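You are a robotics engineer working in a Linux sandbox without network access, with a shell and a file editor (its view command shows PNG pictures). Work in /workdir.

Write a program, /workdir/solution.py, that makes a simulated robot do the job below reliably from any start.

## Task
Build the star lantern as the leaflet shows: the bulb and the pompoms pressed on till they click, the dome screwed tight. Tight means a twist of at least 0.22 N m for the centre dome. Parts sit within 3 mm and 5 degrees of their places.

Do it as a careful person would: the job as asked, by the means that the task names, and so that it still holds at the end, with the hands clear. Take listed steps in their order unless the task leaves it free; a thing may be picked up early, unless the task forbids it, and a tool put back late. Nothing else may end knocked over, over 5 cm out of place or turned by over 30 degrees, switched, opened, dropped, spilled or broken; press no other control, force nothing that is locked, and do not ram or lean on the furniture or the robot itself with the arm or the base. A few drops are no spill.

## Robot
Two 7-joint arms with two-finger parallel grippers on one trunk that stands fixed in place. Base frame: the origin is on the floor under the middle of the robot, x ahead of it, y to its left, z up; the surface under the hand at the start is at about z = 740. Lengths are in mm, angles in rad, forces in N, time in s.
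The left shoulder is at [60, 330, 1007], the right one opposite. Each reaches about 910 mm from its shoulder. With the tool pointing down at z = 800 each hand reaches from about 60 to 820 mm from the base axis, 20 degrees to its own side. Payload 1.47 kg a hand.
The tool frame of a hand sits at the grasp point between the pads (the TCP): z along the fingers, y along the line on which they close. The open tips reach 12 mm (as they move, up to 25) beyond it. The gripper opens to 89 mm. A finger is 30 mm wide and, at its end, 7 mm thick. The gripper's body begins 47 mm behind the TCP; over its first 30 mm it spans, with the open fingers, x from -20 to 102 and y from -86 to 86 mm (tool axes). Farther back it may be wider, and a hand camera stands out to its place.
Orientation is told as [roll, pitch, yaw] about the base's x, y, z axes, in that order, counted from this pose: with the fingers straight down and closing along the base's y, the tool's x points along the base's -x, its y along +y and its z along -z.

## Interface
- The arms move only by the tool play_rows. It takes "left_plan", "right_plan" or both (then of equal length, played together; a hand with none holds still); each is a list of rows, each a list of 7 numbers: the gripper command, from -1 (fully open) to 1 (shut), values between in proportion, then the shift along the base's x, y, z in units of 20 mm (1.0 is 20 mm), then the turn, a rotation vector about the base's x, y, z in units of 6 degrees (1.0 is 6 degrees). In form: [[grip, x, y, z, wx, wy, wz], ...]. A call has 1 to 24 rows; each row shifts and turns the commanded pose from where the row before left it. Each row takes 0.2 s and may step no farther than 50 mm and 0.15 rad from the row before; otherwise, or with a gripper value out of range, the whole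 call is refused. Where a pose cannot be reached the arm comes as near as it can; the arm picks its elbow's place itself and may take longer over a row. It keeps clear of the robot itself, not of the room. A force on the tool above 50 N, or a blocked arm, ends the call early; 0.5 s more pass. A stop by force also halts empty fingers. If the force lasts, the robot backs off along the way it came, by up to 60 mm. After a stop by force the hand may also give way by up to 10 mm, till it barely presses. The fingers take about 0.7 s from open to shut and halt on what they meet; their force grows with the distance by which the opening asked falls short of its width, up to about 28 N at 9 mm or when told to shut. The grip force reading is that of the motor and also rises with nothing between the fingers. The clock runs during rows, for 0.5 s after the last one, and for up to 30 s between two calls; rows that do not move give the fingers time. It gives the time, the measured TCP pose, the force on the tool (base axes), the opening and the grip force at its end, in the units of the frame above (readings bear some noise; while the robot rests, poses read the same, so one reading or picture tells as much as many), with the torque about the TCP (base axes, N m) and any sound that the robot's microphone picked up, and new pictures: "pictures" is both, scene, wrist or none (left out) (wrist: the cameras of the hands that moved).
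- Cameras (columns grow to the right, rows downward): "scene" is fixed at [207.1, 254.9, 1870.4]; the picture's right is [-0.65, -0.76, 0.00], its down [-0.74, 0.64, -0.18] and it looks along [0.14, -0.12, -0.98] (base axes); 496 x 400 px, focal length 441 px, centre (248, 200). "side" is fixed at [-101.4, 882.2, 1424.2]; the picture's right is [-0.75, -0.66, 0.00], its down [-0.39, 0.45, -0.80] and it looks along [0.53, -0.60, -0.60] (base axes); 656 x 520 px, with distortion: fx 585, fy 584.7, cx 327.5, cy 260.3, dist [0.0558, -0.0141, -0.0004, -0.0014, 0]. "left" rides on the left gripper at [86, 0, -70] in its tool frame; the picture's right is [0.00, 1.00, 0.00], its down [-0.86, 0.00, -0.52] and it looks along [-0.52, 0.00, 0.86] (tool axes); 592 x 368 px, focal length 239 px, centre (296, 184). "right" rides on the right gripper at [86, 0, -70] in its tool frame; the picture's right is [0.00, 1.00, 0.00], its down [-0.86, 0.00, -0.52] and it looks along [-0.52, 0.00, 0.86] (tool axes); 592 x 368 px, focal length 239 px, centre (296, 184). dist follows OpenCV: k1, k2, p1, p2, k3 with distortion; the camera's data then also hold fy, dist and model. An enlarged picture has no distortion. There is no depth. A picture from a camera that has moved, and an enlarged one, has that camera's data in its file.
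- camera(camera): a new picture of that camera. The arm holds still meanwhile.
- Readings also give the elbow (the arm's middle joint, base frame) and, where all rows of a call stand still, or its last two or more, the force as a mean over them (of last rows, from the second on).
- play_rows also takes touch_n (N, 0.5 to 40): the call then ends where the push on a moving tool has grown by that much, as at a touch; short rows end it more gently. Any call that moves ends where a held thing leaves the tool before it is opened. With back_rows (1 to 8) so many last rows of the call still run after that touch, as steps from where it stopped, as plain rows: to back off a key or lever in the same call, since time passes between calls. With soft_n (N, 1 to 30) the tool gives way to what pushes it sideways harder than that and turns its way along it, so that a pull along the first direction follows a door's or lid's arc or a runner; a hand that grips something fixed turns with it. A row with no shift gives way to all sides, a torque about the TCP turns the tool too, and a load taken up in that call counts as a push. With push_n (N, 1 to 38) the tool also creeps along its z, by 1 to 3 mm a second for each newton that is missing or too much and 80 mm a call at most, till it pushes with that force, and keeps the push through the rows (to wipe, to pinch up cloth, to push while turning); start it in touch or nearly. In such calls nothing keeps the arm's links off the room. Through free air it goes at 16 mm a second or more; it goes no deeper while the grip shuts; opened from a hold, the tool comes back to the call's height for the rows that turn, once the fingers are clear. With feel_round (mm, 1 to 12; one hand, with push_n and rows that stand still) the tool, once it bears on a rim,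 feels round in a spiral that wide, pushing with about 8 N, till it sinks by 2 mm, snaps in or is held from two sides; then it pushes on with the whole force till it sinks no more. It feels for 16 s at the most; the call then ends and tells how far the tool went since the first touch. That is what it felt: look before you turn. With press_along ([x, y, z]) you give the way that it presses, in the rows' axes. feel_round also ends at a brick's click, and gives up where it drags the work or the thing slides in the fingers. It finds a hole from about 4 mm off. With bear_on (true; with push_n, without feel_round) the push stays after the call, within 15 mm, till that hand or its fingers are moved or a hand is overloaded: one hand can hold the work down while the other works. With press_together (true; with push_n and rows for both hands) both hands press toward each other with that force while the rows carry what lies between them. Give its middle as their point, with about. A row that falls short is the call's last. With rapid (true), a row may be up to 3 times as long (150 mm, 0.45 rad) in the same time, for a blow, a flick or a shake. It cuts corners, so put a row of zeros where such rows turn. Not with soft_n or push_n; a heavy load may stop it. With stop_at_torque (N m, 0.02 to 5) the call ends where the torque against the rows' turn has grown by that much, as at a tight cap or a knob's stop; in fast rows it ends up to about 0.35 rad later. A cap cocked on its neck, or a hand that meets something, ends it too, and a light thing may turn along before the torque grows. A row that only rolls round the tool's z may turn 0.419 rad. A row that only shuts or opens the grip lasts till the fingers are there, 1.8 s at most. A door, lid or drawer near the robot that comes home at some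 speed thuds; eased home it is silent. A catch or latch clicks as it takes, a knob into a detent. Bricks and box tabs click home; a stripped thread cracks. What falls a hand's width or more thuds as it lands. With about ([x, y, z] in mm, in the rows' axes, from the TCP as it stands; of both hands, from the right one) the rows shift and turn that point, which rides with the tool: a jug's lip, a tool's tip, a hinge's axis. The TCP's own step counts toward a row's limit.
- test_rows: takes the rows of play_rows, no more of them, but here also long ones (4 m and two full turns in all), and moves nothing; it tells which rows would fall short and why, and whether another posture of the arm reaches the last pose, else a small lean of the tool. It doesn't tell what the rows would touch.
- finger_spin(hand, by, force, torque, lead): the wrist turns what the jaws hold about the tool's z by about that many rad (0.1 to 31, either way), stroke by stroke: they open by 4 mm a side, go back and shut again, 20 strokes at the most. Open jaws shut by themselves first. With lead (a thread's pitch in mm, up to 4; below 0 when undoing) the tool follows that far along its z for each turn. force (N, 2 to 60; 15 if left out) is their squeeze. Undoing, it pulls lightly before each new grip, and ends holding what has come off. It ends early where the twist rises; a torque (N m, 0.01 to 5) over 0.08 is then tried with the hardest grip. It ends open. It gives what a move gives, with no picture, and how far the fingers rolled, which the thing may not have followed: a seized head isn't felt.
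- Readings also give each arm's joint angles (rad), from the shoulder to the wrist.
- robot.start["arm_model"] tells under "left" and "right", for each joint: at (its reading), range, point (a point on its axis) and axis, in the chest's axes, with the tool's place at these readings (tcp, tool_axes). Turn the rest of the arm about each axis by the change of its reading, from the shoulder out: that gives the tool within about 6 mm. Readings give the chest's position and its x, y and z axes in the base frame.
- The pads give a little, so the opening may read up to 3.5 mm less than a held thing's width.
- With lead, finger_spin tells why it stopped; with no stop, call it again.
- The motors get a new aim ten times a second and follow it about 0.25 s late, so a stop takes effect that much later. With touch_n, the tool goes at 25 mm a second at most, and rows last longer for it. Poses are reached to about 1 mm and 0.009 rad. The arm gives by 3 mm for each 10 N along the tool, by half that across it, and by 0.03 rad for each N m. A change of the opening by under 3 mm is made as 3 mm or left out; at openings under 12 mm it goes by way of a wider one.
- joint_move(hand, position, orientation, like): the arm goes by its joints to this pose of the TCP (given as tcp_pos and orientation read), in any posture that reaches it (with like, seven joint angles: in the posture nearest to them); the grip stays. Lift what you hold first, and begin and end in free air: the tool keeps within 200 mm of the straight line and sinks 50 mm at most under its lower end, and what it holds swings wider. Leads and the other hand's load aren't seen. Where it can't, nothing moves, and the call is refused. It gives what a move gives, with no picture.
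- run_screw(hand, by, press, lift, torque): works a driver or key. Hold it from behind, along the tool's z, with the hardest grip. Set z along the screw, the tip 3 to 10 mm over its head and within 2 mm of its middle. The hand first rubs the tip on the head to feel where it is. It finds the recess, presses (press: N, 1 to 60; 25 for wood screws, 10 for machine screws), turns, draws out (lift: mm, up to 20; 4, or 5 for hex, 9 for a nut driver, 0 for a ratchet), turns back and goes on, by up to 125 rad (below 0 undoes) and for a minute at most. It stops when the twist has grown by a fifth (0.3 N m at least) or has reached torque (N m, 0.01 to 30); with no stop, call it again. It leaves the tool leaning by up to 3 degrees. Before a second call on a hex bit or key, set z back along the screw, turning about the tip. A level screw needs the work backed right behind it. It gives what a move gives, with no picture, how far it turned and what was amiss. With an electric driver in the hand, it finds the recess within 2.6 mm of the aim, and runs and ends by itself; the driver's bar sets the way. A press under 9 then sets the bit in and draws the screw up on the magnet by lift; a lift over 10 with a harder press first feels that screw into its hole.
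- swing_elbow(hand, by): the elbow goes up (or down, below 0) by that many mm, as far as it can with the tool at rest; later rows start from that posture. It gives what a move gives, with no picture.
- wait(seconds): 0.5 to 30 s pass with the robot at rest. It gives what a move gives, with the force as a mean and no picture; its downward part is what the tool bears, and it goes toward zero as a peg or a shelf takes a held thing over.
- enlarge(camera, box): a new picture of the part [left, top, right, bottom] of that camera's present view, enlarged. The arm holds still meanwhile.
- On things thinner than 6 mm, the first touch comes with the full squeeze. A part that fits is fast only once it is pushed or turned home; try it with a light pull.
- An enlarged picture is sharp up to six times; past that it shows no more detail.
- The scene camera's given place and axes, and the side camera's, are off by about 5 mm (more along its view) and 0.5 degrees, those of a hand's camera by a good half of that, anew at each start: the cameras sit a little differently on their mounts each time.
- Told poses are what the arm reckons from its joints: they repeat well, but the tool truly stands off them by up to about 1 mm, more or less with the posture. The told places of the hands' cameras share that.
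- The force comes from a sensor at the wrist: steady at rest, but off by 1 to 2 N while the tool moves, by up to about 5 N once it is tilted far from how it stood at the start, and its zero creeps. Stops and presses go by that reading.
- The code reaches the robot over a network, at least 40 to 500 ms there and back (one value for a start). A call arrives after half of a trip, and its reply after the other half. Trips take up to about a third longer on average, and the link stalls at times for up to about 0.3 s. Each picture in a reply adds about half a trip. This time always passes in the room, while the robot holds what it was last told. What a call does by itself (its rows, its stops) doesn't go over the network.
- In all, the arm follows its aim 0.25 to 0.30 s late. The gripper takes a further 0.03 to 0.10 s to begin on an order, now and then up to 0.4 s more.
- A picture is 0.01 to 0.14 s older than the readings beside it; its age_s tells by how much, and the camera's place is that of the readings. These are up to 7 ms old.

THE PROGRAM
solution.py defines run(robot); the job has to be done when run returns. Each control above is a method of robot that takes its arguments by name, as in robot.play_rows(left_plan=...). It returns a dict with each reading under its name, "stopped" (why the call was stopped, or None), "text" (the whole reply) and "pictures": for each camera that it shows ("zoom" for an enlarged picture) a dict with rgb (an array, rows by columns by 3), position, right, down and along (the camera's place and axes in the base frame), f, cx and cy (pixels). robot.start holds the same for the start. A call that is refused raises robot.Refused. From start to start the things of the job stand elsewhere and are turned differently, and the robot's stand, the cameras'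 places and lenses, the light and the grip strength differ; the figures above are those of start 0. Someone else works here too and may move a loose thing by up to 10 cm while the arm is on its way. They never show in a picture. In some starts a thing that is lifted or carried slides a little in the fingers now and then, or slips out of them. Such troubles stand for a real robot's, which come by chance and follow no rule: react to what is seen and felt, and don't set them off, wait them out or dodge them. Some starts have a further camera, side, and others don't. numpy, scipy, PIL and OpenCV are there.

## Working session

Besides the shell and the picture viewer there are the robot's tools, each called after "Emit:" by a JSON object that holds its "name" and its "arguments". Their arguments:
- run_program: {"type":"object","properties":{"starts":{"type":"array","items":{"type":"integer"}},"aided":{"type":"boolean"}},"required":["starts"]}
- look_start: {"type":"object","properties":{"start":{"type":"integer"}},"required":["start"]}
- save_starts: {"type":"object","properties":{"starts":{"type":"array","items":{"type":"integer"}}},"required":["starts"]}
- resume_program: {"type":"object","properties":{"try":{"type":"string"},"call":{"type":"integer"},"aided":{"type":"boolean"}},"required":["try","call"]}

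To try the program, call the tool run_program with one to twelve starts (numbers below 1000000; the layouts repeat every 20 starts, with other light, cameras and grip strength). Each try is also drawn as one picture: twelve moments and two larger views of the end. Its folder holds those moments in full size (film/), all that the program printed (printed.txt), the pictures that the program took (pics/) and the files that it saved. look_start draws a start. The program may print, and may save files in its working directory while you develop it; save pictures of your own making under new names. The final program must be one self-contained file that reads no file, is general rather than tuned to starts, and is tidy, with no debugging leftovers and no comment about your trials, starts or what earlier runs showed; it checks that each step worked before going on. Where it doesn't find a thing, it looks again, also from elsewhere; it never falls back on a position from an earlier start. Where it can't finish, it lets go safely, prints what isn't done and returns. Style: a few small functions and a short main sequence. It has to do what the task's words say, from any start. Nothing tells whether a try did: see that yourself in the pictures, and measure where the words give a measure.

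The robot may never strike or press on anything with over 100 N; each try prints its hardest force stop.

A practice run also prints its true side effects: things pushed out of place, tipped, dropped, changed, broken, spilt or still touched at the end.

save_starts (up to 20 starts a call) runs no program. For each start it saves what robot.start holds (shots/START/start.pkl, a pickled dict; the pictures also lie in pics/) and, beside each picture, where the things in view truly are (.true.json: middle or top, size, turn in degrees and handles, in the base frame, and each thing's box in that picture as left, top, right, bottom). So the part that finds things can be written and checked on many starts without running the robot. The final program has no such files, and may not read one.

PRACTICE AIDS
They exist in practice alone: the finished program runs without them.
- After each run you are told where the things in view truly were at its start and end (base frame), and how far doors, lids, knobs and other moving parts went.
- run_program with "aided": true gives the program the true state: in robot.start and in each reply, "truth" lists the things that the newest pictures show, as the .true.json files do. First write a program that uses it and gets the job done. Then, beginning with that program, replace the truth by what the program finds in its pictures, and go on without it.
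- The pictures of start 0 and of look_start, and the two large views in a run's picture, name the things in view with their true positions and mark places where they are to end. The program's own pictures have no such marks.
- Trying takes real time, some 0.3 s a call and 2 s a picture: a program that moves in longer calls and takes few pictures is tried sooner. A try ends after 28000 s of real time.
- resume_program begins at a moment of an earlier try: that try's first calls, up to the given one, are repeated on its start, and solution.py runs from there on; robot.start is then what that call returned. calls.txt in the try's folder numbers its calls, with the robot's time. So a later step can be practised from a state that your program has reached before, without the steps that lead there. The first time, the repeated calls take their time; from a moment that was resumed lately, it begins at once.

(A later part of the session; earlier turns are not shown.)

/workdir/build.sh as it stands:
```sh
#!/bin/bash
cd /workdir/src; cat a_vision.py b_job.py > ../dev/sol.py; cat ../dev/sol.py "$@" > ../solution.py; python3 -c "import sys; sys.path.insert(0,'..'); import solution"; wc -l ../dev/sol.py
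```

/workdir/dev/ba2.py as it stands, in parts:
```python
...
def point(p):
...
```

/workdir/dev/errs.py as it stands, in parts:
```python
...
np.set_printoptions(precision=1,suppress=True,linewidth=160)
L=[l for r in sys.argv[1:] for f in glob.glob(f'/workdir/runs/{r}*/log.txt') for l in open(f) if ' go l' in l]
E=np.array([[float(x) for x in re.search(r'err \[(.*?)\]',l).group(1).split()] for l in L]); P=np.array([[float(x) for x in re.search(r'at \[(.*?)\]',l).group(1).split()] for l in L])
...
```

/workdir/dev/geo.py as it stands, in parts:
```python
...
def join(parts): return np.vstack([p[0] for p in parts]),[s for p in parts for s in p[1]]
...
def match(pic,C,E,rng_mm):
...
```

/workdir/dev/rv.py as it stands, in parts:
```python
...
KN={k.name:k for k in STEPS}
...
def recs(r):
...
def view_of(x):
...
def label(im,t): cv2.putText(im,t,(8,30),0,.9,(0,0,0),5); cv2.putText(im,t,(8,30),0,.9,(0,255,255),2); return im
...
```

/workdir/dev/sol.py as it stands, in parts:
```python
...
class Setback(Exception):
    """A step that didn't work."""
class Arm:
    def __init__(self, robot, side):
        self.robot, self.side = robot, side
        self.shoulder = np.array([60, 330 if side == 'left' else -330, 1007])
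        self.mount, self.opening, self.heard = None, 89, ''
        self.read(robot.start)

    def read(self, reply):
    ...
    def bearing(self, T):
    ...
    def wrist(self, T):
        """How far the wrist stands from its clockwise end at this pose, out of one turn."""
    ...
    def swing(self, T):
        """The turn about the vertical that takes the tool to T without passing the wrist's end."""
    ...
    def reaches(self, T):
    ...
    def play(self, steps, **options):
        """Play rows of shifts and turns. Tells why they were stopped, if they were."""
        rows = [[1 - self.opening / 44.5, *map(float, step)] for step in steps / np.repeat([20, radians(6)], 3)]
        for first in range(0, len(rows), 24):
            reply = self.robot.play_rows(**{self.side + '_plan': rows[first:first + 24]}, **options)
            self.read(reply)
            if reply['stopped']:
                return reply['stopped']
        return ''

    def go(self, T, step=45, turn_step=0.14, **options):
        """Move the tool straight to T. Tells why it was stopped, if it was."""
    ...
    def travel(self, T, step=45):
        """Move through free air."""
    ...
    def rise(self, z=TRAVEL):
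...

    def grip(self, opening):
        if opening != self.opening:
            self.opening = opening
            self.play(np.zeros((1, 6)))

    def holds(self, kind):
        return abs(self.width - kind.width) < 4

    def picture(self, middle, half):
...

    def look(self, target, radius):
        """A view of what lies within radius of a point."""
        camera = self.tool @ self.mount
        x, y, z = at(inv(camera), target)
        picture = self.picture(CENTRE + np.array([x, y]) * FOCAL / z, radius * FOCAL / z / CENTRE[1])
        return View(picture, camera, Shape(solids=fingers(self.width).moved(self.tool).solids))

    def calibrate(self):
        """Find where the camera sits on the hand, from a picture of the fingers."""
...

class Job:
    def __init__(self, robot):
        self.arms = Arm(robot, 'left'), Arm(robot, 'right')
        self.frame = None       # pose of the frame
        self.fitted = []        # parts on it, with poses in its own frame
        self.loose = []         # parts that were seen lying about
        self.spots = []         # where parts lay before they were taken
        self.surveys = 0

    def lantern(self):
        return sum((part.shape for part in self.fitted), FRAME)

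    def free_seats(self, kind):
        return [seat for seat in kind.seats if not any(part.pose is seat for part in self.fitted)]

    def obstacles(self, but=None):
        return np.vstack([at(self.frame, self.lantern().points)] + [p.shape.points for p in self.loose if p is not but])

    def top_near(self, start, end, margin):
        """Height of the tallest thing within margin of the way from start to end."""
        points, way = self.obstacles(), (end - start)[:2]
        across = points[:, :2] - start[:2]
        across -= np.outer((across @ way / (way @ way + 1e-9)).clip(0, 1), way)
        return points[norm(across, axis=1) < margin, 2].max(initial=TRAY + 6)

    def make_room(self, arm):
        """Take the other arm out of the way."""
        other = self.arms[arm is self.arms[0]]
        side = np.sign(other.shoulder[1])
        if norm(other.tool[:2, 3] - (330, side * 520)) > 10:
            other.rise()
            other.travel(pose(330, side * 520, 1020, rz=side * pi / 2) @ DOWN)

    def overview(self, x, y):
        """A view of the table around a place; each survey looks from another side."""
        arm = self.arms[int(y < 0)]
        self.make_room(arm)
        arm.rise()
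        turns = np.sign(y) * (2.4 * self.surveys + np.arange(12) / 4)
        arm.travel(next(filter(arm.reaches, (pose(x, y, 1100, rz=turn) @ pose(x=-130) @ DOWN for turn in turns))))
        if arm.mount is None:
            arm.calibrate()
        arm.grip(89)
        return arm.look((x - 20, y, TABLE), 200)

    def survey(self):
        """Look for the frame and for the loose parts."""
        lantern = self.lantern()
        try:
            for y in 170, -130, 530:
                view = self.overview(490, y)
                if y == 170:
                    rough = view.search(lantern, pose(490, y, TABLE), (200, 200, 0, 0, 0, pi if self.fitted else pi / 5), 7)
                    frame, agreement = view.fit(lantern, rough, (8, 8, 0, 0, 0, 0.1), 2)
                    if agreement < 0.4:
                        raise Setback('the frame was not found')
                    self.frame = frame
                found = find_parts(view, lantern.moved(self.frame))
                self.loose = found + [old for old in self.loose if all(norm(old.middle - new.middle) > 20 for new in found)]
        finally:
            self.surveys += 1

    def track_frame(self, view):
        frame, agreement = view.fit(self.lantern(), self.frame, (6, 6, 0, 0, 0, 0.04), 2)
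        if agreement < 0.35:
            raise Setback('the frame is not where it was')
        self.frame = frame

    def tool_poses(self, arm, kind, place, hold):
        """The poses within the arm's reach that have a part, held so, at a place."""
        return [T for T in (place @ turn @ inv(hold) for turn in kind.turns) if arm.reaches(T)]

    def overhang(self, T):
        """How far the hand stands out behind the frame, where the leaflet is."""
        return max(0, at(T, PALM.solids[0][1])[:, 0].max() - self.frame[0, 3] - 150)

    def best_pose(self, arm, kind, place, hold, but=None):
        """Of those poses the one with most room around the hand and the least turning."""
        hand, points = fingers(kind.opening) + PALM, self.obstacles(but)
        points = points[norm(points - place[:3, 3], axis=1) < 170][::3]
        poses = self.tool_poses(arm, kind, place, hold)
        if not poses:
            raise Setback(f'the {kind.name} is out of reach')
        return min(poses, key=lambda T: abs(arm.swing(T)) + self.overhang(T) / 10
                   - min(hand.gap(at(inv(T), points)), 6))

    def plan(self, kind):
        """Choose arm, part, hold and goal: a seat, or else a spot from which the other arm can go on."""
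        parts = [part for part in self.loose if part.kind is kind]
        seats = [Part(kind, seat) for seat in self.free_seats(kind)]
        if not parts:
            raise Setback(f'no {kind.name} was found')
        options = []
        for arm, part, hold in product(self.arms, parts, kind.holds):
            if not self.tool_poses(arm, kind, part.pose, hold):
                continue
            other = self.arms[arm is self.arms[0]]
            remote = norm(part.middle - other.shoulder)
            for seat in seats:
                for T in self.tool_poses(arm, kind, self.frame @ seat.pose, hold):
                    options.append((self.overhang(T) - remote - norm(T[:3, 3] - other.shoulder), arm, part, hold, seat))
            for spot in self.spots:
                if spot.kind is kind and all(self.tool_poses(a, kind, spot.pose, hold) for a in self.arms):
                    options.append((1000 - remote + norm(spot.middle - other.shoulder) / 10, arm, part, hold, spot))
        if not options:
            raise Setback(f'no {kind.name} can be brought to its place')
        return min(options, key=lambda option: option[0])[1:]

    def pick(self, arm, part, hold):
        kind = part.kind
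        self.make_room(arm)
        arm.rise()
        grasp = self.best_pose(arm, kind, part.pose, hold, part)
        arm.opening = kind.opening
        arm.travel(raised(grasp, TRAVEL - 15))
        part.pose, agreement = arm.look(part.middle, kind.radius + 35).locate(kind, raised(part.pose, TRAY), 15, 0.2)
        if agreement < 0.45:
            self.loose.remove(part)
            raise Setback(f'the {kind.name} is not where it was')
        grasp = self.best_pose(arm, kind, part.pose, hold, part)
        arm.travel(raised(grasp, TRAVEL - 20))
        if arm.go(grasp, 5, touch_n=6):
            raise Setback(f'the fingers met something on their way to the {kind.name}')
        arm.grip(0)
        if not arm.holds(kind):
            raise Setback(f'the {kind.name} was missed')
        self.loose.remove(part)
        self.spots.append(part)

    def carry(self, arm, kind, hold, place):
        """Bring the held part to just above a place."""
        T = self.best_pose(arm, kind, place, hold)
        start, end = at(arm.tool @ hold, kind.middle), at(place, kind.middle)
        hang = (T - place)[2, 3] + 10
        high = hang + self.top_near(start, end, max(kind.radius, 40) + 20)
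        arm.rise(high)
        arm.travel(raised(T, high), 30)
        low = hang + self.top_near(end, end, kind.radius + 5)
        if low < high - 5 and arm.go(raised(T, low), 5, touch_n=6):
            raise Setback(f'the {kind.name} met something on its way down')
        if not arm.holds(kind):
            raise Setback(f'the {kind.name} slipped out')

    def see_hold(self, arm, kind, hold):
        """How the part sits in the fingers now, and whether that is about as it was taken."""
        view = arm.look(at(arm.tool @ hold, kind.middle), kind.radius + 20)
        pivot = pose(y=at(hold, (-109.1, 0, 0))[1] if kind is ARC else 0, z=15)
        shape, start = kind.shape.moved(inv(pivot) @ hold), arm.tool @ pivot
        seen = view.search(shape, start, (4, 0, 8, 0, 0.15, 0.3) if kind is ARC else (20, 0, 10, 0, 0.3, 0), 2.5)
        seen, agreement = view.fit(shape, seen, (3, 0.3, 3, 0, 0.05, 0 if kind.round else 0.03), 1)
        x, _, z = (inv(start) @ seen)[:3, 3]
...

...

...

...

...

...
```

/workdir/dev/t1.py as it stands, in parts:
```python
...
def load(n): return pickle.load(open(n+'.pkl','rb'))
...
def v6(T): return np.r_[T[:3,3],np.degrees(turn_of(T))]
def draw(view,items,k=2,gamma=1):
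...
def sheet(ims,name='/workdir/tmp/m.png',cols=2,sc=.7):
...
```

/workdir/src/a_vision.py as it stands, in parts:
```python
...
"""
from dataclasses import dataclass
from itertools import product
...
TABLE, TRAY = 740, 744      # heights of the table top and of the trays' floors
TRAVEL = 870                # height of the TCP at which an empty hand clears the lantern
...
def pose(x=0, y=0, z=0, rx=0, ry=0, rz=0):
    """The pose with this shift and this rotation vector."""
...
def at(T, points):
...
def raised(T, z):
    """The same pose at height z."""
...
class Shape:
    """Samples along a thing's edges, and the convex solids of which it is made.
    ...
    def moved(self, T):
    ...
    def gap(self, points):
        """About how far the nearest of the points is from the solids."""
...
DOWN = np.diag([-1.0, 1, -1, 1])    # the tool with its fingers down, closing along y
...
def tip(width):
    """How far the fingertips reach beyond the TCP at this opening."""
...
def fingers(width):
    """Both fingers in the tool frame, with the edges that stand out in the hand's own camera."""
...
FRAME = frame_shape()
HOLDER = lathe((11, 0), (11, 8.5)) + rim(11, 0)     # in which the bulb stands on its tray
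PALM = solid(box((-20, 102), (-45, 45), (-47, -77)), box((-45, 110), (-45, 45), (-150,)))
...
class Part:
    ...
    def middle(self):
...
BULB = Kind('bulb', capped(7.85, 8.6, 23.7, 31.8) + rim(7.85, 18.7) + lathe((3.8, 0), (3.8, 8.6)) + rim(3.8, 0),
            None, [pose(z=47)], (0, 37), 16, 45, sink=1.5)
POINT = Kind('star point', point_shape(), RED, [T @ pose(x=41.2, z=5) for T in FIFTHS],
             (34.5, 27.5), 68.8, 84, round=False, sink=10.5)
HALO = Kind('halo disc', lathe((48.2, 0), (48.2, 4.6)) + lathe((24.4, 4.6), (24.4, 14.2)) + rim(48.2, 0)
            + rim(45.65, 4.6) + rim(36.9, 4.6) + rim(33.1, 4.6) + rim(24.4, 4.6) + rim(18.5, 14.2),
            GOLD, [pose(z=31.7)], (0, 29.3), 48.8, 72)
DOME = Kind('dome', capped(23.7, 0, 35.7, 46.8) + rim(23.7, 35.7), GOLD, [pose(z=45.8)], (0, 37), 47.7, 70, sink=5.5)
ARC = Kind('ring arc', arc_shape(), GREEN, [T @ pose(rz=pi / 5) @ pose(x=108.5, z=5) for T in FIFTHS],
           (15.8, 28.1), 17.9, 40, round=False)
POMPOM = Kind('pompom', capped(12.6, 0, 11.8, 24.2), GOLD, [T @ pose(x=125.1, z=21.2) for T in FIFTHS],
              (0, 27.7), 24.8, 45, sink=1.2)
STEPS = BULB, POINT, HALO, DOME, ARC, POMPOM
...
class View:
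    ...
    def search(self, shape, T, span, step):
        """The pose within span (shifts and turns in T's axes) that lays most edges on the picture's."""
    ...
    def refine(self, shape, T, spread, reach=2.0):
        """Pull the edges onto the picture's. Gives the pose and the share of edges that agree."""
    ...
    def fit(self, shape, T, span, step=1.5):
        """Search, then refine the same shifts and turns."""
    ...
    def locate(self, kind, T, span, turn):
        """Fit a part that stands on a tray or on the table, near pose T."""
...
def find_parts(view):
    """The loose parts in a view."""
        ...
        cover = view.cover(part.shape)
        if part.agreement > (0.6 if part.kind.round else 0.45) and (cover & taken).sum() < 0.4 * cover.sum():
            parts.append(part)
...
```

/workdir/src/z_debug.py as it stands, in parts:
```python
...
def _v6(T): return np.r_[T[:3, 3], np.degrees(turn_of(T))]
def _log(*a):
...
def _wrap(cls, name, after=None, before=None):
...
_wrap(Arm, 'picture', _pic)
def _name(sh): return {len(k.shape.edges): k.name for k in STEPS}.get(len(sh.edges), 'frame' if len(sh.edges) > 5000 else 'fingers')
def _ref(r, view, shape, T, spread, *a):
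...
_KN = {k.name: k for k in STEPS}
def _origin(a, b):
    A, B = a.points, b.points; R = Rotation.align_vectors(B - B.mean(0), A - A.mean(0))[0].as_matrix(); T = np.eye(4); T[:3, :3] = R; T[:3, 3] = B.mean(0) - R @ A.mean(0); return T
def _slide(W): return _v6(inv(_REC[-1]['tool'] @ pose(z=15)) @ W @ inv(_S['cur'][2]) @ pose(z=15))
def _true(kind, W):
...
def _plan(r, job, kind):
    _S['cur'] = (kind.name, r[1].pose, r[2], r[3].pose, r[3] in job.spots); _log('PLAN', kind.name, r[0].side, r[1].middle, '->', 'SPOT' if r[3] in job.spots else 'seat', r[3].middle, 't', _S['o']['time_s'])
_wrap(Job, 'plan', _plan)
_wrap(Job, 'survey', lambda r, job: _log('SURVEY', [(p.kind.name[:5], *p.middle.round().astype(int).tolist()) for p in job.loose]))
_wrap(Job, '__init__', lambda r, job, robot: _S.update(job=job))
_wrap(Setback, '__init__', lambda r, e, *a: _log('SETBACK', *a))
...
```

```bash
cd /workdir; python3 - <<'E'
s=open('src/a_vision.py').read()
s=s.replace("(0.6 if part.kind.round else 0.45)","(0.6 if part.kind.round else 0.5)")
open('src/a_vision.py','w').write(s)
s=open('src/b_job.py').read()
def rep(a,b):
    global s
    assert s.count(a)==1,a
    s=s.replace(a,b)
rep("self.mount, self.opening, self.heard = None, 89, ''","self.mount, self.opening, self.held, self.heard = None, 89, None, ''")
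rep('''            self.read(reply)
            if reply['stopped']:''','''            self.read(reply)
            if self.held and abs(self.width - self.held.width) > 4:
                kind, self.held = self.held, None
                raise Setback(f'the {kind.name} is not in the fingers')
            if reply['stopped']:''')
rep('''    def grip(self, opening):
        if opening != self.opening:
            self.opening = opening
            self.play(np.zeros((1, 6)))

    def holds(self, kind):
        return abs(self.width - kind.width) < 4
''','''    def grip(self, opening, held=None):
        """Set the fingers' opening; held is the kind of part that they should then hold."""
        self.held = held
        if opening != self.opening:
            self.opening = opening
            self.play(np.zeros((1, 6)))

    def let_go(self):
        """Lower what the hand holds till it rests on something, and come away."""
        if self.held:
            with suppress(Setback):
                self.go(raised(self.tool, TABLE + tip(self.width)), 3, touch_n=4)
        if self.width > 5:
            self.grip(max(self.opening, min(89, self.width + 8)))
        self.rise()
''')
rep('''    def look(self, target, radius):
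        """A view of what lies within radius of a point."""''','''    def look(self, target, radius, screen=Shape()):
        """A view of what lies within radius of a point; screen and the fingers are in the way."""''')
rep("Shape(solids=fingers(self.width).moved(self.tool).solids))","screen + fingers(self.width).moved(self.tool))")
i=s.index("class Job:")
s=s[:i]+'''class Job:
    def __init__(self, robot):
        self.arms = Arm(robot, 'left'), Arm(robot, 'right')
        self.frame = pose(490, 200, TABLE)      # pose of the frame; until it is found, the middle of the search
        self.fitted = []        # parts on it, with poses in its own frame
        self.loose = []         # parts that were seen lying about
        self.spots = []         # where parts lay before they were taken

    def lantern(self):
        return sum((part.shape for part in self.fitted), FRAME)

    def free_seats(self, kind):
        return [seat for seat in kind.seats if not any(part.pose is seat for part in self.fitted)]

    def spare(self, kind):
        """As many loose parts of this kind as are still needed, the surest first."""
        parts = sorted((part for part in self.loose if part.kind is kind), key=lambda part: -part.agreement)
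        return parts[:len(self.free_seats(kind))]

    def obstacles(self, but=None):
        return np.vstack([at(self.frame, self.lantern().points)] + [p.shape.points for p in self.loose if p is not but])

    def top_near(self, start, end, margin):
        """Height of the tallest thing within margin of the way from start to end."""
        points, way = self.obstacles(), (end - start)[:2]
        across = points[:, :2] - start[:2]
        across -= np.outer((across @ way / (way @ way + 1e-9)).clip(0, 1), way)
        return points[norm(across, axis=1) < margin, 2].max(initial=TRAY + 6)

    def make_room(self, arm):
        """Take the other arm out of the way."""
        other = self.arms[arm is self.arms[0]]
        side = np.sign(other.shoulder[1])
        if norm(other.tool[:2, 3] - (330, side * 520)) > 10:
            other.rise()
            other.travel(pose(330, side * 520, 1020, rz=side * pi / 2) @ DOWN)

    def overview(self, x, y, heading, radius):
        """A view of the table around a place, from about this side."""
        arm = self.arms[int(y < 0)]
        self.make_room(arm)
        arm.rise()
        turns = np.sign(y) * (heading + np.arange(25) / 4)
        arm.travel(next(filter(arm.reaches, (pose(x, y, 1100, rz=turn) @ pose(x=-130) @ DOWN for turn in turns))))
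        if arm.mount is None:
            arm.calibrate()
        arm.grip(89)
        return arm.look((x - 20, y, TABLE), radius)

    def find_frame(self, view, span):
        """Look for the frame within span of where it was. Tells whether it was found."""
        lantern, frame = self.lantern(), self.frame
        if span > 10:
            frame = view.search(lantern, frame, (span, span, 0, 0, 0, pi / 5), 7)
        frame, agreement = view.fit(lantern, frame, (7, 7, 0, 0, 0, 0.08 if span > 10 else 0.04), 2)
        if agreement > 0.42:
            self.frame = frame
        return agreement > 0.42

    def track_frame(self, arm, target, screen=Shape()):
        """Measure the frame's pose anew, looking at a point on it. Gives that view."""
        for radius, span in (90, 0), (300, 120):
            view = arm.look(at(self.frame, target), radius, screen)
            if self.find_frame(view, span):
                return view
        raise Setback('the frame is not where it was')

    def survey(self, kind):
        """Look for the frame and the loose parts, from more sides if one of this kind is missing."""
        for heading, radius in (0, 210), (1.6, 260), (4.7, 260), (3.1, 300):
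            for y in 200, -130, 530:
                view = self.overview(490, y, heading, radius)
                if y == 200 and not self.find_frame(view, 200):
                    break
                view.screen += self.lantern().moved(self.frame)
                found = find_parts(view)
                self.loose = found + [old for old in self.loose if all(norm(old.middle - p.middle) > 20 for p in found)]
            else:
                if len(self.spare(kind)) == len(self.free_seats(kind)):
                    return
        raise Setback(f'the frame or a {kind.name} was not found')

    def tool_poses(self, arm, kind, place, hold):
        """The poses within the arm's reach that have a part, held so, at a place."""
        return [T for T in (place @ turn @ inv(hold) for turn in kind.turns) if arm.reaches(T)]

    def overhang(self, T):
        """How far the hand stands out behind the frame, where the leaflet is."""
        return max(0, at(T, PALM.solids[0][1])[:, 0].max() - self.frame[0, 3] - 150)

    def best_pose(self, arm, kind, place, hold, but=None):
        """Of those poses the one with most room around the hand and the least turning."""
        hand, points = fingers(kind.opening) + PALM, self.obstacles(but)
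        points = points[norm(points - place[:3, 3], axis=1) < 170][::3]
        poses = self.tool_poses(arm, kind, place, hold)
        if not poses:
            raise Setback(f'the {kind.name} is out of reach')
        return min(poses, key=lambda T: abs(arm.swing(T)) + self.overhang(T) / 10
                   - min(hand.gap(at(inv(T), points)), 6))

    def plan(self, kind):
        """Choose arm, part, hold and goal: a seat, or else a spot from which the other arm can go on."""
        seats = [Part(kind, seat) for seat in self.free_seats(kind)]
        spots = [Part(kind, raised(pose(*spot.middle - at(spot.pose, kind.middle)) @ spot.pose, spot.pose[2, 3]))
                 for spot in self.spots if spot.kind.radius >= kind.radius]
        options = []
        for arm, part, hold in product(self.arms, self.spare(kind), kind.holds):
            if not self.tool_poses(arm, kind, part.pose, hold):
                continue
            other = self.arms[arm is self.arms[0]]
            remote = norm(part.middle - other.shoulder)
            for seat in seats:
                for T in self.tool_poses(arm, kind, self.frame @ seat.pose, hold):
                    options.append((self.overhang(T) - remote - norm(T[:3, 3] - other.shoulder), arm, part, hold, seat))
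            for spot in spots:
                if self.tool_poses(arm, kind, spot.pose, hold) and self.top_near(spot.middle, spot.middle, 30) < TRAY + 7:
                    options.append((1000 - remote + norm(spot.middle - other.shoulder), arm, part, hold, spot))
        if not options:
            raise Setback(f'no {kind.name} can be brought to its place')
        return min(options, key=lambda option: option[0])[1:]

    def pick(self, arm, part, hold):
        """Take a loose part. Gives it as it was last seen, and how it is held."""
        kind = part.kind
        self.make_room(arm)
        arm.rise()
        arm.opening = kind.opening
        arm.travel(raised(self.best_pose(arm, kind, part.pose, hold, part), TRAVEL))
        self.loose.remove(part)
        part = arm.look(part.middle, kind.radius + 35).locate(kind, raised(part.pose, TRAY), 15, 0.2)
        if part.agreement < 0.5:
            raise Setback(f'the {kind.name} is not where it was')
        grasp = self.best_pose(arm, kind, part.pose, hold)
        arm.travel(raised(grasp, min(TRAVEL - 3, self.top_near(part.middle, part.middle, 70) + 80)))
        if arm.go(grasp, 5, touch_n=6):
            raise Setback(f'the fingers met something on their way to the {kind.name}')
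        arm.grip(0, kind)
        self.spots.append(part)
        return part, pose(z=(arm.tool - grasp)[2, 3]) @ hold

    def carry(self, arm, hold, place):
        """Bring the held part to just above a place."""
        kind = arm.held
        T = self.best_pose(arm, kind, place, hold)
        start, end = at(arm.tool @ hold, kind.middle), at(place, kind.middle)
        hang = (T - place)[2, 3] + 10
        high = hang + self.top_near(start, end, max(kind.radius, 40) + 20)
        arm.rise(high)
        arm.travel(raised(T, high), 30)
        low = hang + self.top_near(end, end, kind.radius + 5)
        if low < high - 5 and arm.go(raised(T, low), 5, touch_n=6):
            raise Setback(f'the {kind.name} met something on its way down')

    def lower(self, arm, hold, place, stop_above):
        """Lower the held part toward a place till it touches. Gives its height over that place."""
        T = min(self.tool_poses(arm, arm.held, place, hold) or [arm.tool], key=lambda T: abs(arm.swing(T)))
        arm.go(raised(T, arm.tool[2, 3] - 2))
        arm.go(pose(z=stop_above) @ T, 2, touch_n=4)
        return (arm.tool - T)[2, 3]

    def set_down(self, arm, hold, spot):
        self.carry(arm, hold, spot.pose)
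        self.lower(arm, see_hold(arm, hold), spot.pose, -8)
        arm.grip(spot.kind.opening)
        self.loose.append(Part(spot.kind, spot.pose, 1))

    def seat(self, arm, hold, part):
        """Bring the held part onto its seat, which it should meet at a known height. Tells whether it did."""
        kind, seen = part.kind, hold
        for _ in range(3):
            self.carry(arm, seen, self.frame @ part.pose)
            seen, aimed = see_hold(arm, hold), self.frame
            self.track_frame(arm, part.middle, kind.shape.moved(arm.tool @ seen))
            if norm((self.frame - aimed)[:3, 3]) < 12:
                arm.heard = ''
                height = self.lower(arm, seen, self.frame @ part.pose, kind.sink - (1 if kind is POINT else 5))
                if abs(height - kind.sink) < 3:
                    return True
        return False

    def check(self, arm, part):
        """Look whether a part that was let go sits in its place."""
        view = self.track_frame(arm, part.middle, part.shape.moved(self.frame))
        view.screen = fingers(arm.width).moved(arm.tool) + self.lantern().moved(self.frame)
        place = self.frame @ part.pose
        seen, agreement = view.refine(part.kind.shape, place, (1, 1, 0.5, 0.01, 0.01, 0 if part.kind.round else 0.02))
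        if agreement < 0.45 or norm(at(seen, part.kind.middle) - at(place, part.kind.middle)) > 3.5:
            raise Setback(f'the {part.kind.name} does not sit in its place')
        self.fitted.append(part)

    def move_one(self, kind):
        """Fit one part of this kind, or hand it on to the other arm."""
        arm, part, hold, goal = self.plan(kind)
        part, hold = self.pick(arm, part, hold)
        if not any(goal.pose is seat for seat in kind.seats):
            return self.set_down(arm, hold, goal)
        if not self.seat(arm, hold, goal):
            self.set_down(arm, hold, part)
            raise Setback(f'the {kind.name} did not go onto its seat')
        if kind in (BULB, POMPOM):
            press_home(arm, kind)
        if kind is DOME:
            screw_tight(arm, self.frame[:3, 3])
        arm.grip(kind.width + 7 if kind is POINT else kind.opening)
        arm.rise()
        self.check(arm, goal)

    def build(self):
        """Do the leaflet's steps in their order; after a setback, look around and try again."""
        lost = True
        for kind in STEPS:
            setbacks = 0
            while self.free_seats(kind):
                try:
                    if lost or len(self.spare(kind)) < len(self.free_seats(kind)):
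                        self.survey(kind)
                    lost = False
                    self.move_one(kind)
                except Setback as setback:
                    print(setback)
                    setbacks, lost = setbacks + 1, True
                    for arm in self.arms:
                        arm.let_go()
                    if setbacks == 3 + len(kind.seats) // 2:
                        return


def see_hold(arm, hold):
    """How the held part sits in the fingers now: it may have slid along them, sunk or tipped."""
    kind = arm.held
    view = arm.look(at(arm.tool @ hold, kind.middle), kind.radius + 20)
    pivot = pose(y=at(hold, (-109.1, 0, 0))[1] if kind is ARC else 0, z=15)
    shape, start = kind.shape.moved(inv(pivot) @ hold), arm.tool @ pivot
    slide = np.array([3, 0.3, 0, 0, 0, 0.3] if kind is ARC else [18, 0.3, 0, 0, 0, 0 if kind.round else 0.03])
    level, agreement = view.fit(shape, start, slide, 1)
    rough = view.search(shape, start, slide + (0, 0, 10, 0, 0.3, 0), 2)
    free, better = view.fit(shape, rough, np.minimum(slide, (2, 1, 0, 0, 0, 0.03)) + (0, 0, 2, 0, 0.1, 0), 0.7)
    return pivot @ inv(start) @ (free if better > agreement + 0.1 else level) @ inv(pivot) @ hold


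def press_home(arm, kind):
    """Press the held part on till it clicks; with the fingertips if the grip alone won't do."""
    start = arm.tool
    for force in 12, 20:
        if 'snap' not in arm.heard:
            arm.go(pose(z=-10) @ arm.tool, 0.8, touch_n=force)
    if 'snap' not in arm.heard:
        top = raised(start, start[2, 3] - kind.grip[1] + 2 * kind.middle[2] + tip(0))
        arm.grip(kind.opening)
        arm.go(pose(z=8) @ top, 10)
        arm.grip(0)
        for force in 25, 33, 40:
            if 'snap' not in arm.heard:
                arm.go(pose(z=-18) @ top, 1.2, touch_n=force)
        arm.go(pose(z=8) @ top, 10)
    if 'snap' not in arm.heard:
        raise Setback(f'the {kind.name} did not click')


def screw_tight(arm, hub):
    """Screw the held dome down in strokes, then tighten it, pressing the frame onto the table."""
    def twist(angle, step, **options):
        return arm.play(np.tile([0, 0, 0, 0, 0, -step], (int(angle / step), 1)), **options)

    def grip_anew(middle):
        height, heading = arm.tool[2, 3], arm.bearing(arm.tool) + radians(330)
        arm.grip(DOME.width + 18)
        arm.go(pose(*middle[:2], height, rz=heading) @ DOWN)
        arm.grip(0, DOME)

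    for stroke in range(6):
        grip_anew(arm.tool[:3, 3] if stroke else hub)
        if twist(arm.wrist(arm.tool) - radians(60), 0.14, push_n=6, stop_at_torque=0.07):
            break
    for push in 15, 22, 30:
        arm.play(np.zeros((6, 6)), push_n=push)
        if 'torque' in twist(0.2, 0.009, push_n=push, stop_at_torque=0.32):
            return
    raise Setback('the dome did not come tight')


def run(robot):
    job = Job(robot)
    try:
        job.build()
        for arm in job.arms:
            job.make_room(arm)
    except (Setback, robot.Refused) as trouble:
        print(trouble)
        for arm in job.arms:
            arm.let_go()
    missing = [f'{len(job.free_seats(kind))} x {kind.name}' for kind in STEPS if job.free_seats(kind)]
    print('Not fitted: ' + ', '.join(missing) if missing else 'The lantern is built.')
'''
open('src/b_job.py','w').write(s)
s=open('src/a_vision.py').read()
s=s.replace("from dataclasses","from contextlib import suppress\nfrom dataclasses")
s=s.replace("sink=5.5)","sink=6)")
open('src/a_vision.py','w').write(s)
s=open('src/z_debug.py').read()
i=s.index("def _name(sh)"); j=s.index("def _origin")
s=s[:i]+'''def _name(sh): return {**{len(k.shape.edges): k.name for k in STEPS}, len((BULB.shape + HOLDER).edges): 'bulb'}.get(len(sh.edges), 'frame' if len(sh.edges) > 5000 else 'fingers')
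def _ref(r, view, shape, T, spread, *a):
    by = next(n for n in (_sys._getframe(i).f_code.co_name for i in range(1, 9)) if n not in ('fit', 'locate', 'g', '_ref', 'find_frame'))
    name = _name(shape); W = r[0]
    if name in _KN: W = r[0] @ _origin(_KN[name].shape, shape)
    _REC[-1]['fits'].append((by, name, W, r[1])); q = f'q {r[1]:.2f}'
    if by == 'see_hold': _log('  fit', by, name, _slide(W), q, 'TRUE', _true(_KN[name], W))
    elif by == 'pick': _log('  fit', by, name, _v6(W)[[0, 1, 2, 5]], q, 'TRUE', _true(_KN[name], W))
    elif name == 'frame': _log('  fit', by, name, _v6(W)[[0, 1, 5]], q)
    elif by != 'find_parts': _log('  fit', by, name, _v6(inv(_REC[-1]['tool'] if by == 'calibrate' else T) @ r[0]), q)
_KN = {k.name: k for k in STEPS}
'''+s[j:]
s=s.replace("A, B = a.points, b.points;","A, B = a.points, b.points[:len(a.points)];")
s=s.replace("""r[3].pose, r[3] in job.spots); _log('PLAN', kind.name, r[0].side, r[1].middle, '->', 'SPOT' if r[3] in job.spots else 'seat',""","""r[3].pose); _log('PLAN', kind.name, r[0].side, r[1].middle, '->', 'SPOT' if r[3].pose[2, 3] > 500 else 'seat',""")
s=s.replace("lambda r, job: _log('SURVEY', [(p.kind.name[:5], *p.middle.round().astype(int).tolist()) for p in job.loose])","lambda r, job, *a: _log('SURVEY', *[f'{p.kind.name[:2]}{p.agreement:.2f}@{p.middle[0]:.0f},{p.middle[1]:.0f}' for p in job.loose])")
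s=s.replace("_wrap(Job, '__init__'","_wrap(Job, 'lower', lambda r, *a: _log('  lowered to', round(r, 1)))\n_wrap(Job, '__init__'")
open('src/z_debug.py','w').write(s)
E
./build.sh z_debug.py; cd dev; python3 - <<'E'
from rv import *
import sol
print([len(k.shape.edges) for k in STEPS])
class A: pass
for r,ns,kind in (('015_start0',(50,56,62),BULB),('015_start7',(24,30),BULB),('015_start0',(225,249),DOME),('015_start0',(115,147),POINT),('015_start0',(195,),HALO),('015_start0',(285,326),ARC),('015_start7',(181,207),ARC)):
    R={x['n']:x for x in recs(r)}
    for n in ns:
        x=R[n]; a=A(); a.held=kind; a.tool=x['tool']; v=view_of(x); a.look=lambda *k:v; out=[]
        f=v.fit
        def g(*k):
            o=f(*k); out.append((v6(inv(x['tool']@pose(z=15))@o[0])[[0,2,4,5]].round(1).tolist(),round(o[1],2))); return o
        v.fit=g; t=time.time(); h=see_hold(a,x['cur'][2]); print(kind.name,n,out,round(time.time()-t,1))
E
```

```text
830 ../dev/sol.py
[864, 3203, 1176, 1344, 1428, 648]
bulb 50 [([0.7, 0.0, -0.0, -0.0], np.float64(0.83)), ([0.5, 0.2, 0.0, -0.0], np.float64(0.83))] 0.0
bulb 56 [([0.6, 0.0, -0.0, -0.0], np.float64(0.8)), ([-0.1, 0.8, -0.1, 0.0], np.float64(0.81))] 0.0
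bulb 62 [([0.6, 0.0, 0.0, -0.0], np.float64(0.86)), ([0.1, 0.5, 0.9, -0.0], np.float64(0.85))] 0.0
bulb 24 [([0.2, 0.0, 0.0, -0.0], np.float64(0.81)), ([-0.1, 0.3, 0.3, 0.0], np.float64(0.82))] 0.0
bulb 30 [([0.2, 0.0, -0.0, -0.0], np.float64(0.75)), ([-0.8, 1.3, -0.2, -0.0], np.float64(0.79))] 0.1
dome 225 [([1.6, 0.0, -0.0, 0.0], np.float64(0.76)), ([1.8, -0.5, -0.7, 0.0], np.float64(0.77))] 0.1
dome 249 [([0.9, 0.0, -0.0, -0.0], np.float64(0.62)), ([0.4, 1.0, 0.2, -0.0], np.float64(0.69))] 0.1
star point 115 [([-0.8, 0.0, -0.0, -0.5], np.float64(0.75)), ([-1.4, 0.5, -1.4, -0.0], np.float64(0.79))] 0.4
star point 147 [([-0.1, -0.0, -0.0, -0.1], np.float64(0.77)), ([-0.3, 0.2, -0.7, 0.0], np.float64(0.78))] 0.4
halo disc 195 [([2.0, 0.0, 0.0, 0.0], np.float64(0.76)), ([1.5, 1.0, -0.5, 0.0], np.float64(0.88))] 0.3
ring arc 285 [([4.0, 0.0, 0.0, 3.4], np.float64(0.45)), ([-1.3, 5.9, -3.5, -4.4], np.float64(0.65))] 4.7
ring arc 326 [([0.3, -0.0, -0.0, -3.3], np.float64(0.73)), ([-1.3, 1.8, -1.1, -4.0], np.float64(0.72))] 4.2
ring arc 181 [([-2.0, -0.0, -0.0, 3.1], np.float64(0.61)), ([0.0, -1.9, -0.1, 4.0], np.float64(0.66))] 4.3
ring arc 207 [([-1.2, -0.0, -0.0, 2.8], np.float64(0.62)), ([-0.2, -1.0, -0.1, 3.0], np.float64(0.69))] 4.6
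```

```bash
cd /workdir/dev; cat > hold.py <<'E'
from rv import *
class A: pass
def rehold(x,kind=None):
    kind=KN[x['cur'][0]]; a=A(); a.held=kind; a.tool=x['tool']; v=view_of(x); a.look=lambda *k:v; out=[]
    f=v.fit
    def g(*k):
        o=f(*k); out.append((v6(inv(x['tool']@pose(z=15))@o[0])[[0,2,4,5]].round(1).tolist(),round(float(o[1]),2))); return o
    v.fit=g; t=time.time(); h=see_hold(a,x['cur'][2]); print(kind.name,x['n'],out,round(time.time()-t,1))
    return label(draw(v,[(kind.shape,x['tool']@h)],gamma=.7),str(x['n']))
if __name__=='__main__':
    ims=[]
    for a in sys.argv[1:]:
        if '_' in a: R={x['n']:x for x in recs(a)}
        else: ims.append(rehold(R[int(a)]))
    sheet(ims)
E
python3 hold.py 015_start0 285 326 015_start7 181 207
```

```text
ring arc 285 [([4.0, 0.0, 0.0, 3.4], 0.45), ([-1.3, 5.9, -3.5, -4.4], 0.65)] 4.6
ring arc 326 [([0.3, -0.0, -0.0, -3.3], 0.73), ([-1.3, 1.8, -1.1, -4.0], 0.72)] 4.9
ring arc 181 [([-2.0, -0.0, -0.0, 3.1], 0.61), ([0.0, -1.9, -0.1, 4.0], 0.66)] 4.7
ring arc 207 [([-1.2, -0.0, -0.0, 2.8], 0.62), ([-0.2, -1.0, -0.1, 3.0], 0.69)] 4.7
```

View /workdir/tmp/m.png

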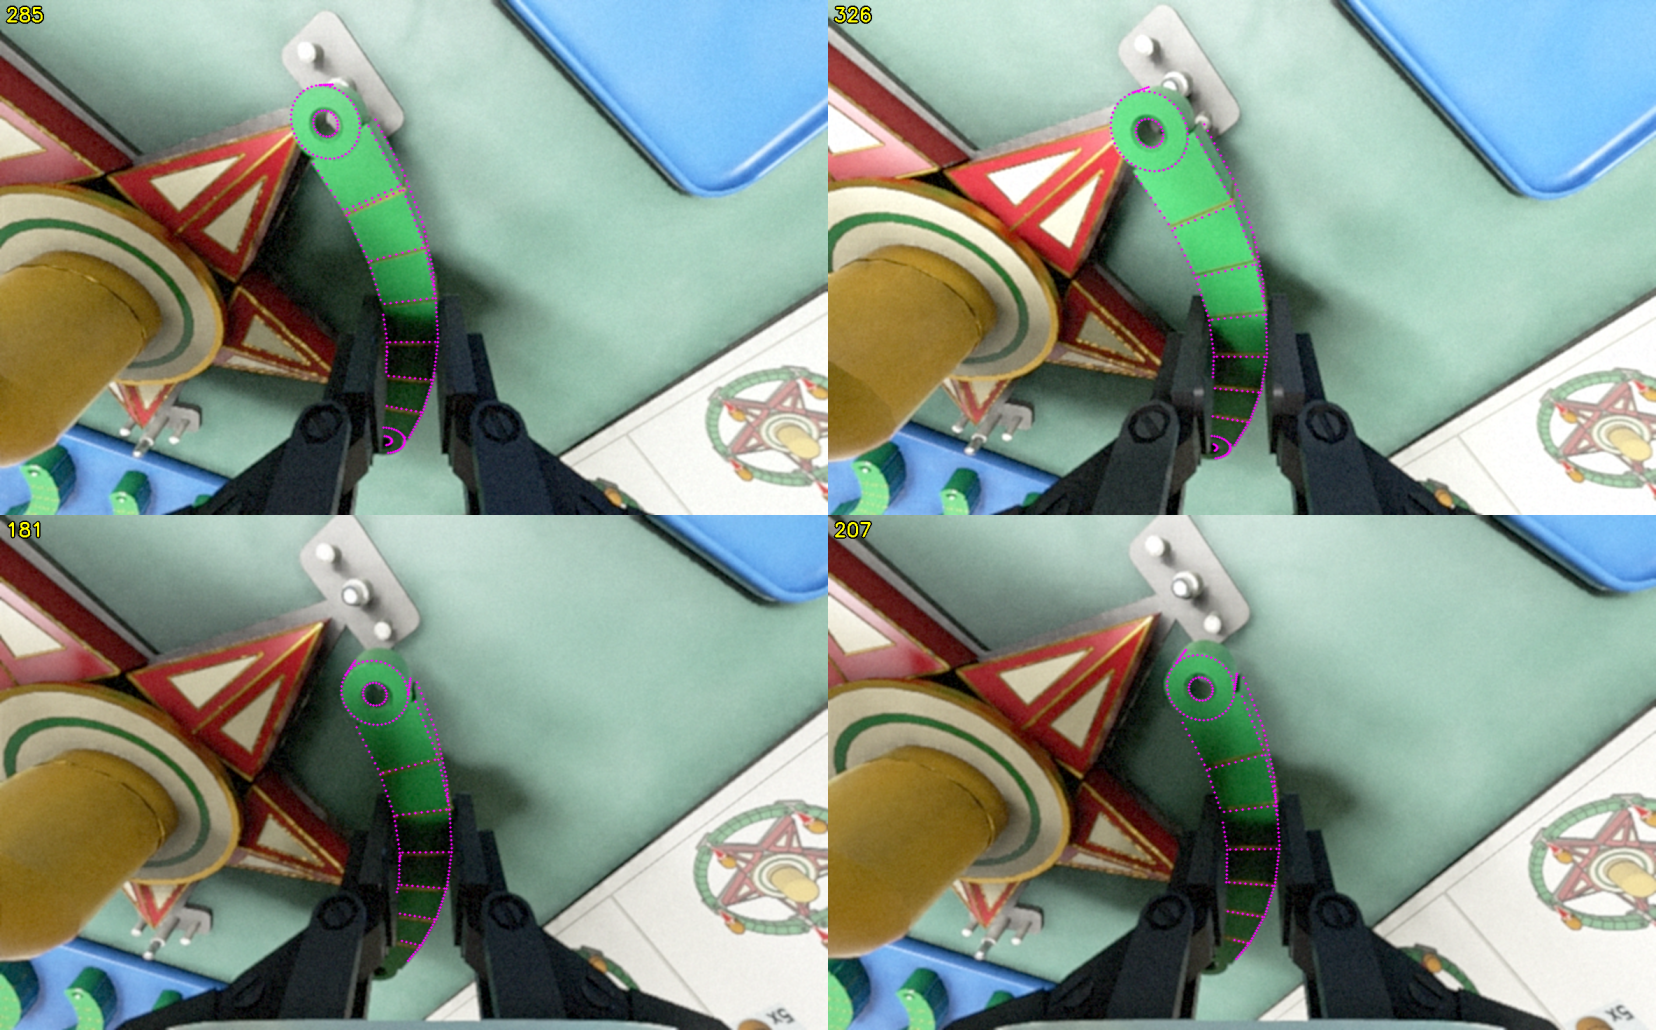

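```bash
cd /workdir/dev; cat > plan.py <<'E'
from rv import *
import json
def layout(s):
    T={}
    for f in glob.glob(f'/workdir/shots/{s}/pics/*.true.json'):
        d=json.load(open(f)); d=d['things'] if isinstance(d,dict) and 'things' in d else d
        for t in d:
            c=t.get('centre') or t.get('middle'); T[(t['name'],tuple(c))]=t
    return T
class Rb: pass
for s in range(20):
    L=layout(s); rb=Rb(); rb.start=pickle.load(open(f'/workdir/shots/{s}/start.pkl','rb')); j=Job(rb)
    for (n,c),t in L.items():
        yaw=radians(t.get('yaw',t.get('turn',0)))
        if n=='lantern frame': j.frame=pose(c[0],c[1],740,rz=yaw+pi/2)@pose(x=-8)
        else: k=KN[n]; j.loose.append(Part(k,pose(c[0],c[1],744,rz=yaw)@pose(*-k.middle[:2]),1))
    P=sorted([p for p in j.loose if p.kind is POMPOM],key=lambda p:p.middle[0])
    if len(P)==4: j.loose.append(Part(POMPOM,pose(*(P[3].middle-P[2].middle))@P[3].pose,1))
    out=''
    for kind in (POINT,HALO,ARC,POMPOM):
        n=0
        while j.free_seats(kind) and n<12:
            n+=1
            try: arm,part,hold,goal=j.plan(kind)
            except Setback as e: out+=' FAIL '; break
            j.loose.remove(part); j.spots.append(part)
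            if goal.pose[2,3]>500: j.loose.append(Part(kind,goal.pose,1)); out+=arm.side[0].upper()+'>'
            else:
                T=j.best_pose(arm,kind,j.frame@goal.pose,hold); j.fitted.append(goal); out+=arm.side[0]+('!%d'%j.overhang(T) if j.overhang(T)>30 else '')
        out+=' '
    print(s,v6(j.frame)[[0,1,5]].round(),out)
E
python3 plan.py
```

```text
0 [492. 225.   1.] lllll l lllll lrl!30lr 
1 [603. 157.   0.] lllll l lrllr rrlR>l!30R>l 
2 [505. 234.   1.] lllll l lllll lrl!30lr 
3 [477. 229.  -3.] lllll l lllll lrllr 
4 [478. 190.  -8.] lllll l llllr rlrll 
5 [515. 168.   1.] lllll l lr!51lrl rlrl!30r 
6 [464. 195.   1.] lllll l llllr rll!30rl 
7 [412. 231.  -1.] lllll l lllll lllrr 
8 [558. 118.  -8.] lllll l r!48lrlr rrrR>lR>l 
9 [457. 235.   1.] lllll l lllll ll!30lrr 
10 [527. 151.  -8.] lllll l r!48lrll rrrR>lR>l 
11 [443. 231.   5.] lllll l lllll ll!32rlr 
12 [454. 276.  -6.] lllll l lllll ll!33lll 
13 [557. 164.   2.] lllll l lrllr rrlrR>l!31 
14 [439. 162.  -6.] lllll l lllrl rrlrl 
15 [562. 139.   3.] lllll l rllrl rrrlR>l!31 
16 [506. 178.   6.] lllll l llrll rlrl!32r 
17 [503. 209.   0.] lllll l llrll rlrl!30r 
18 [465. 150.   4.] lllll l llr!51rr rrlrl 
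19 [555. 186.  -6.] lllll l llrll rlrlR>l 
```

```bash
cd /workdir; sed -i 's/options.append((self.overhang(T) - remote/options.append((5 * self.overhang(T) - remote/' src/b_job.py; ./build.sh z_debug.py; cat > dev/lg.py <<'E'
import re,sys,glob
# lg.py RUN [from to] [-a]: condensed log
a=[x for x in sys.argv[1:] if x[0]!='-']; full='-a' in sys.argv
for d in sorted(glob.glob(f'/workdir/runs/{a[0]}'+('' if '_' in a[0] else '_*'))):
    print('=====',d[-12:])
    for l in open(d+'/log.txt'):
        m=re.match(r'\[(\d+)\]',l)
        if m and len(a)>1 and not int(a[1])<=int(m.group(1))<=int(a[2]): continue
        if ' picture ' in l: continue
        if ' go ' in l:
            if not full and ('stop' not in l or "'touch_n': 4" in l): continue
            l=re.sub(r"q \[.*?\]","",l) if '-q' not in sys.argv else l
            l=re.sub(r"stopped in row (\d+) \(\w+ hand\):",r"STOP\1",l)
        l=re.sub(r' +',' ',l.rstrip()).replace('[ ','[').replace(' ]',']')
        print(re.sub(r'(\.\d)\d(?=[ \]])(?<!q 0\.\d\d)',r'\1',l)[:260])
E
cat > dev/sm.py <<'E'
import re,sys,glob,numpy as np
# one line per part
for d in sorted(glob.glob(f'/workdir/runs/{sys.argv[1]}'+('' if '_' in sys.argv[1] else '_*'))):
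    print('=====',d[-12:]); out=''
    num=lambda s:[float(x) for x in s.split()]
    for l in open(d+'/log.txt'):
        n=l.split()[0] if l.strip() else ''; q=re.search(r' q (\d\.\d\d)',l); q=q.group(1)[1:] if q else ''; v=re.findall(r'\[([-\d. e+]+)\]',l)[1:]
        if 'PLAN' in l: print(out); w=l.split('PLAN ')[1]; out=f"{n} {w[:4]} {'L' if 'left' in w else 'R'}{'>' if 'SPOT' in w else ''}"
        elif 'fit pick' in l: out+=f' p{q}'
        elif 'fit see_hold' in l: s=num(v[0]); out+=f' h{q}({s[0]:.0f},{s[2]:.0f},{s[4]:.0f},{s[5]:.0f})'.replace('-0','0').replace('(0,0,0,0)','')
        elif 'fit track_frame' in l: out+=f' f{q}'
        elif 'fit check' in l: s=num(v[0]); out+=f' c{q}/{np.linalg.norm(s[:3]):.1f}'
        elif 'lowered' in l: out+=' low'+l.split()[-1]
        elif 'HEARD' in l: out+=' '+l.split('HEARD')[1].strip()
        elif "'touch_n': " in l and int(re.search(r"touch_n': (\d+)",l).group(1))>10: out+=' F'+re.search(r"touch_n': (\d+)",l).group(1)
        elif 'SETBACK' in l: out+=f' {n}!!'+l.split('SETBACK')[1].rstrip()
        elif 'END' in l or 'Error' in l: out+='\n'+l.rstrip()
    print(out)
E
```

```text
830 ../dev/sol.py
```

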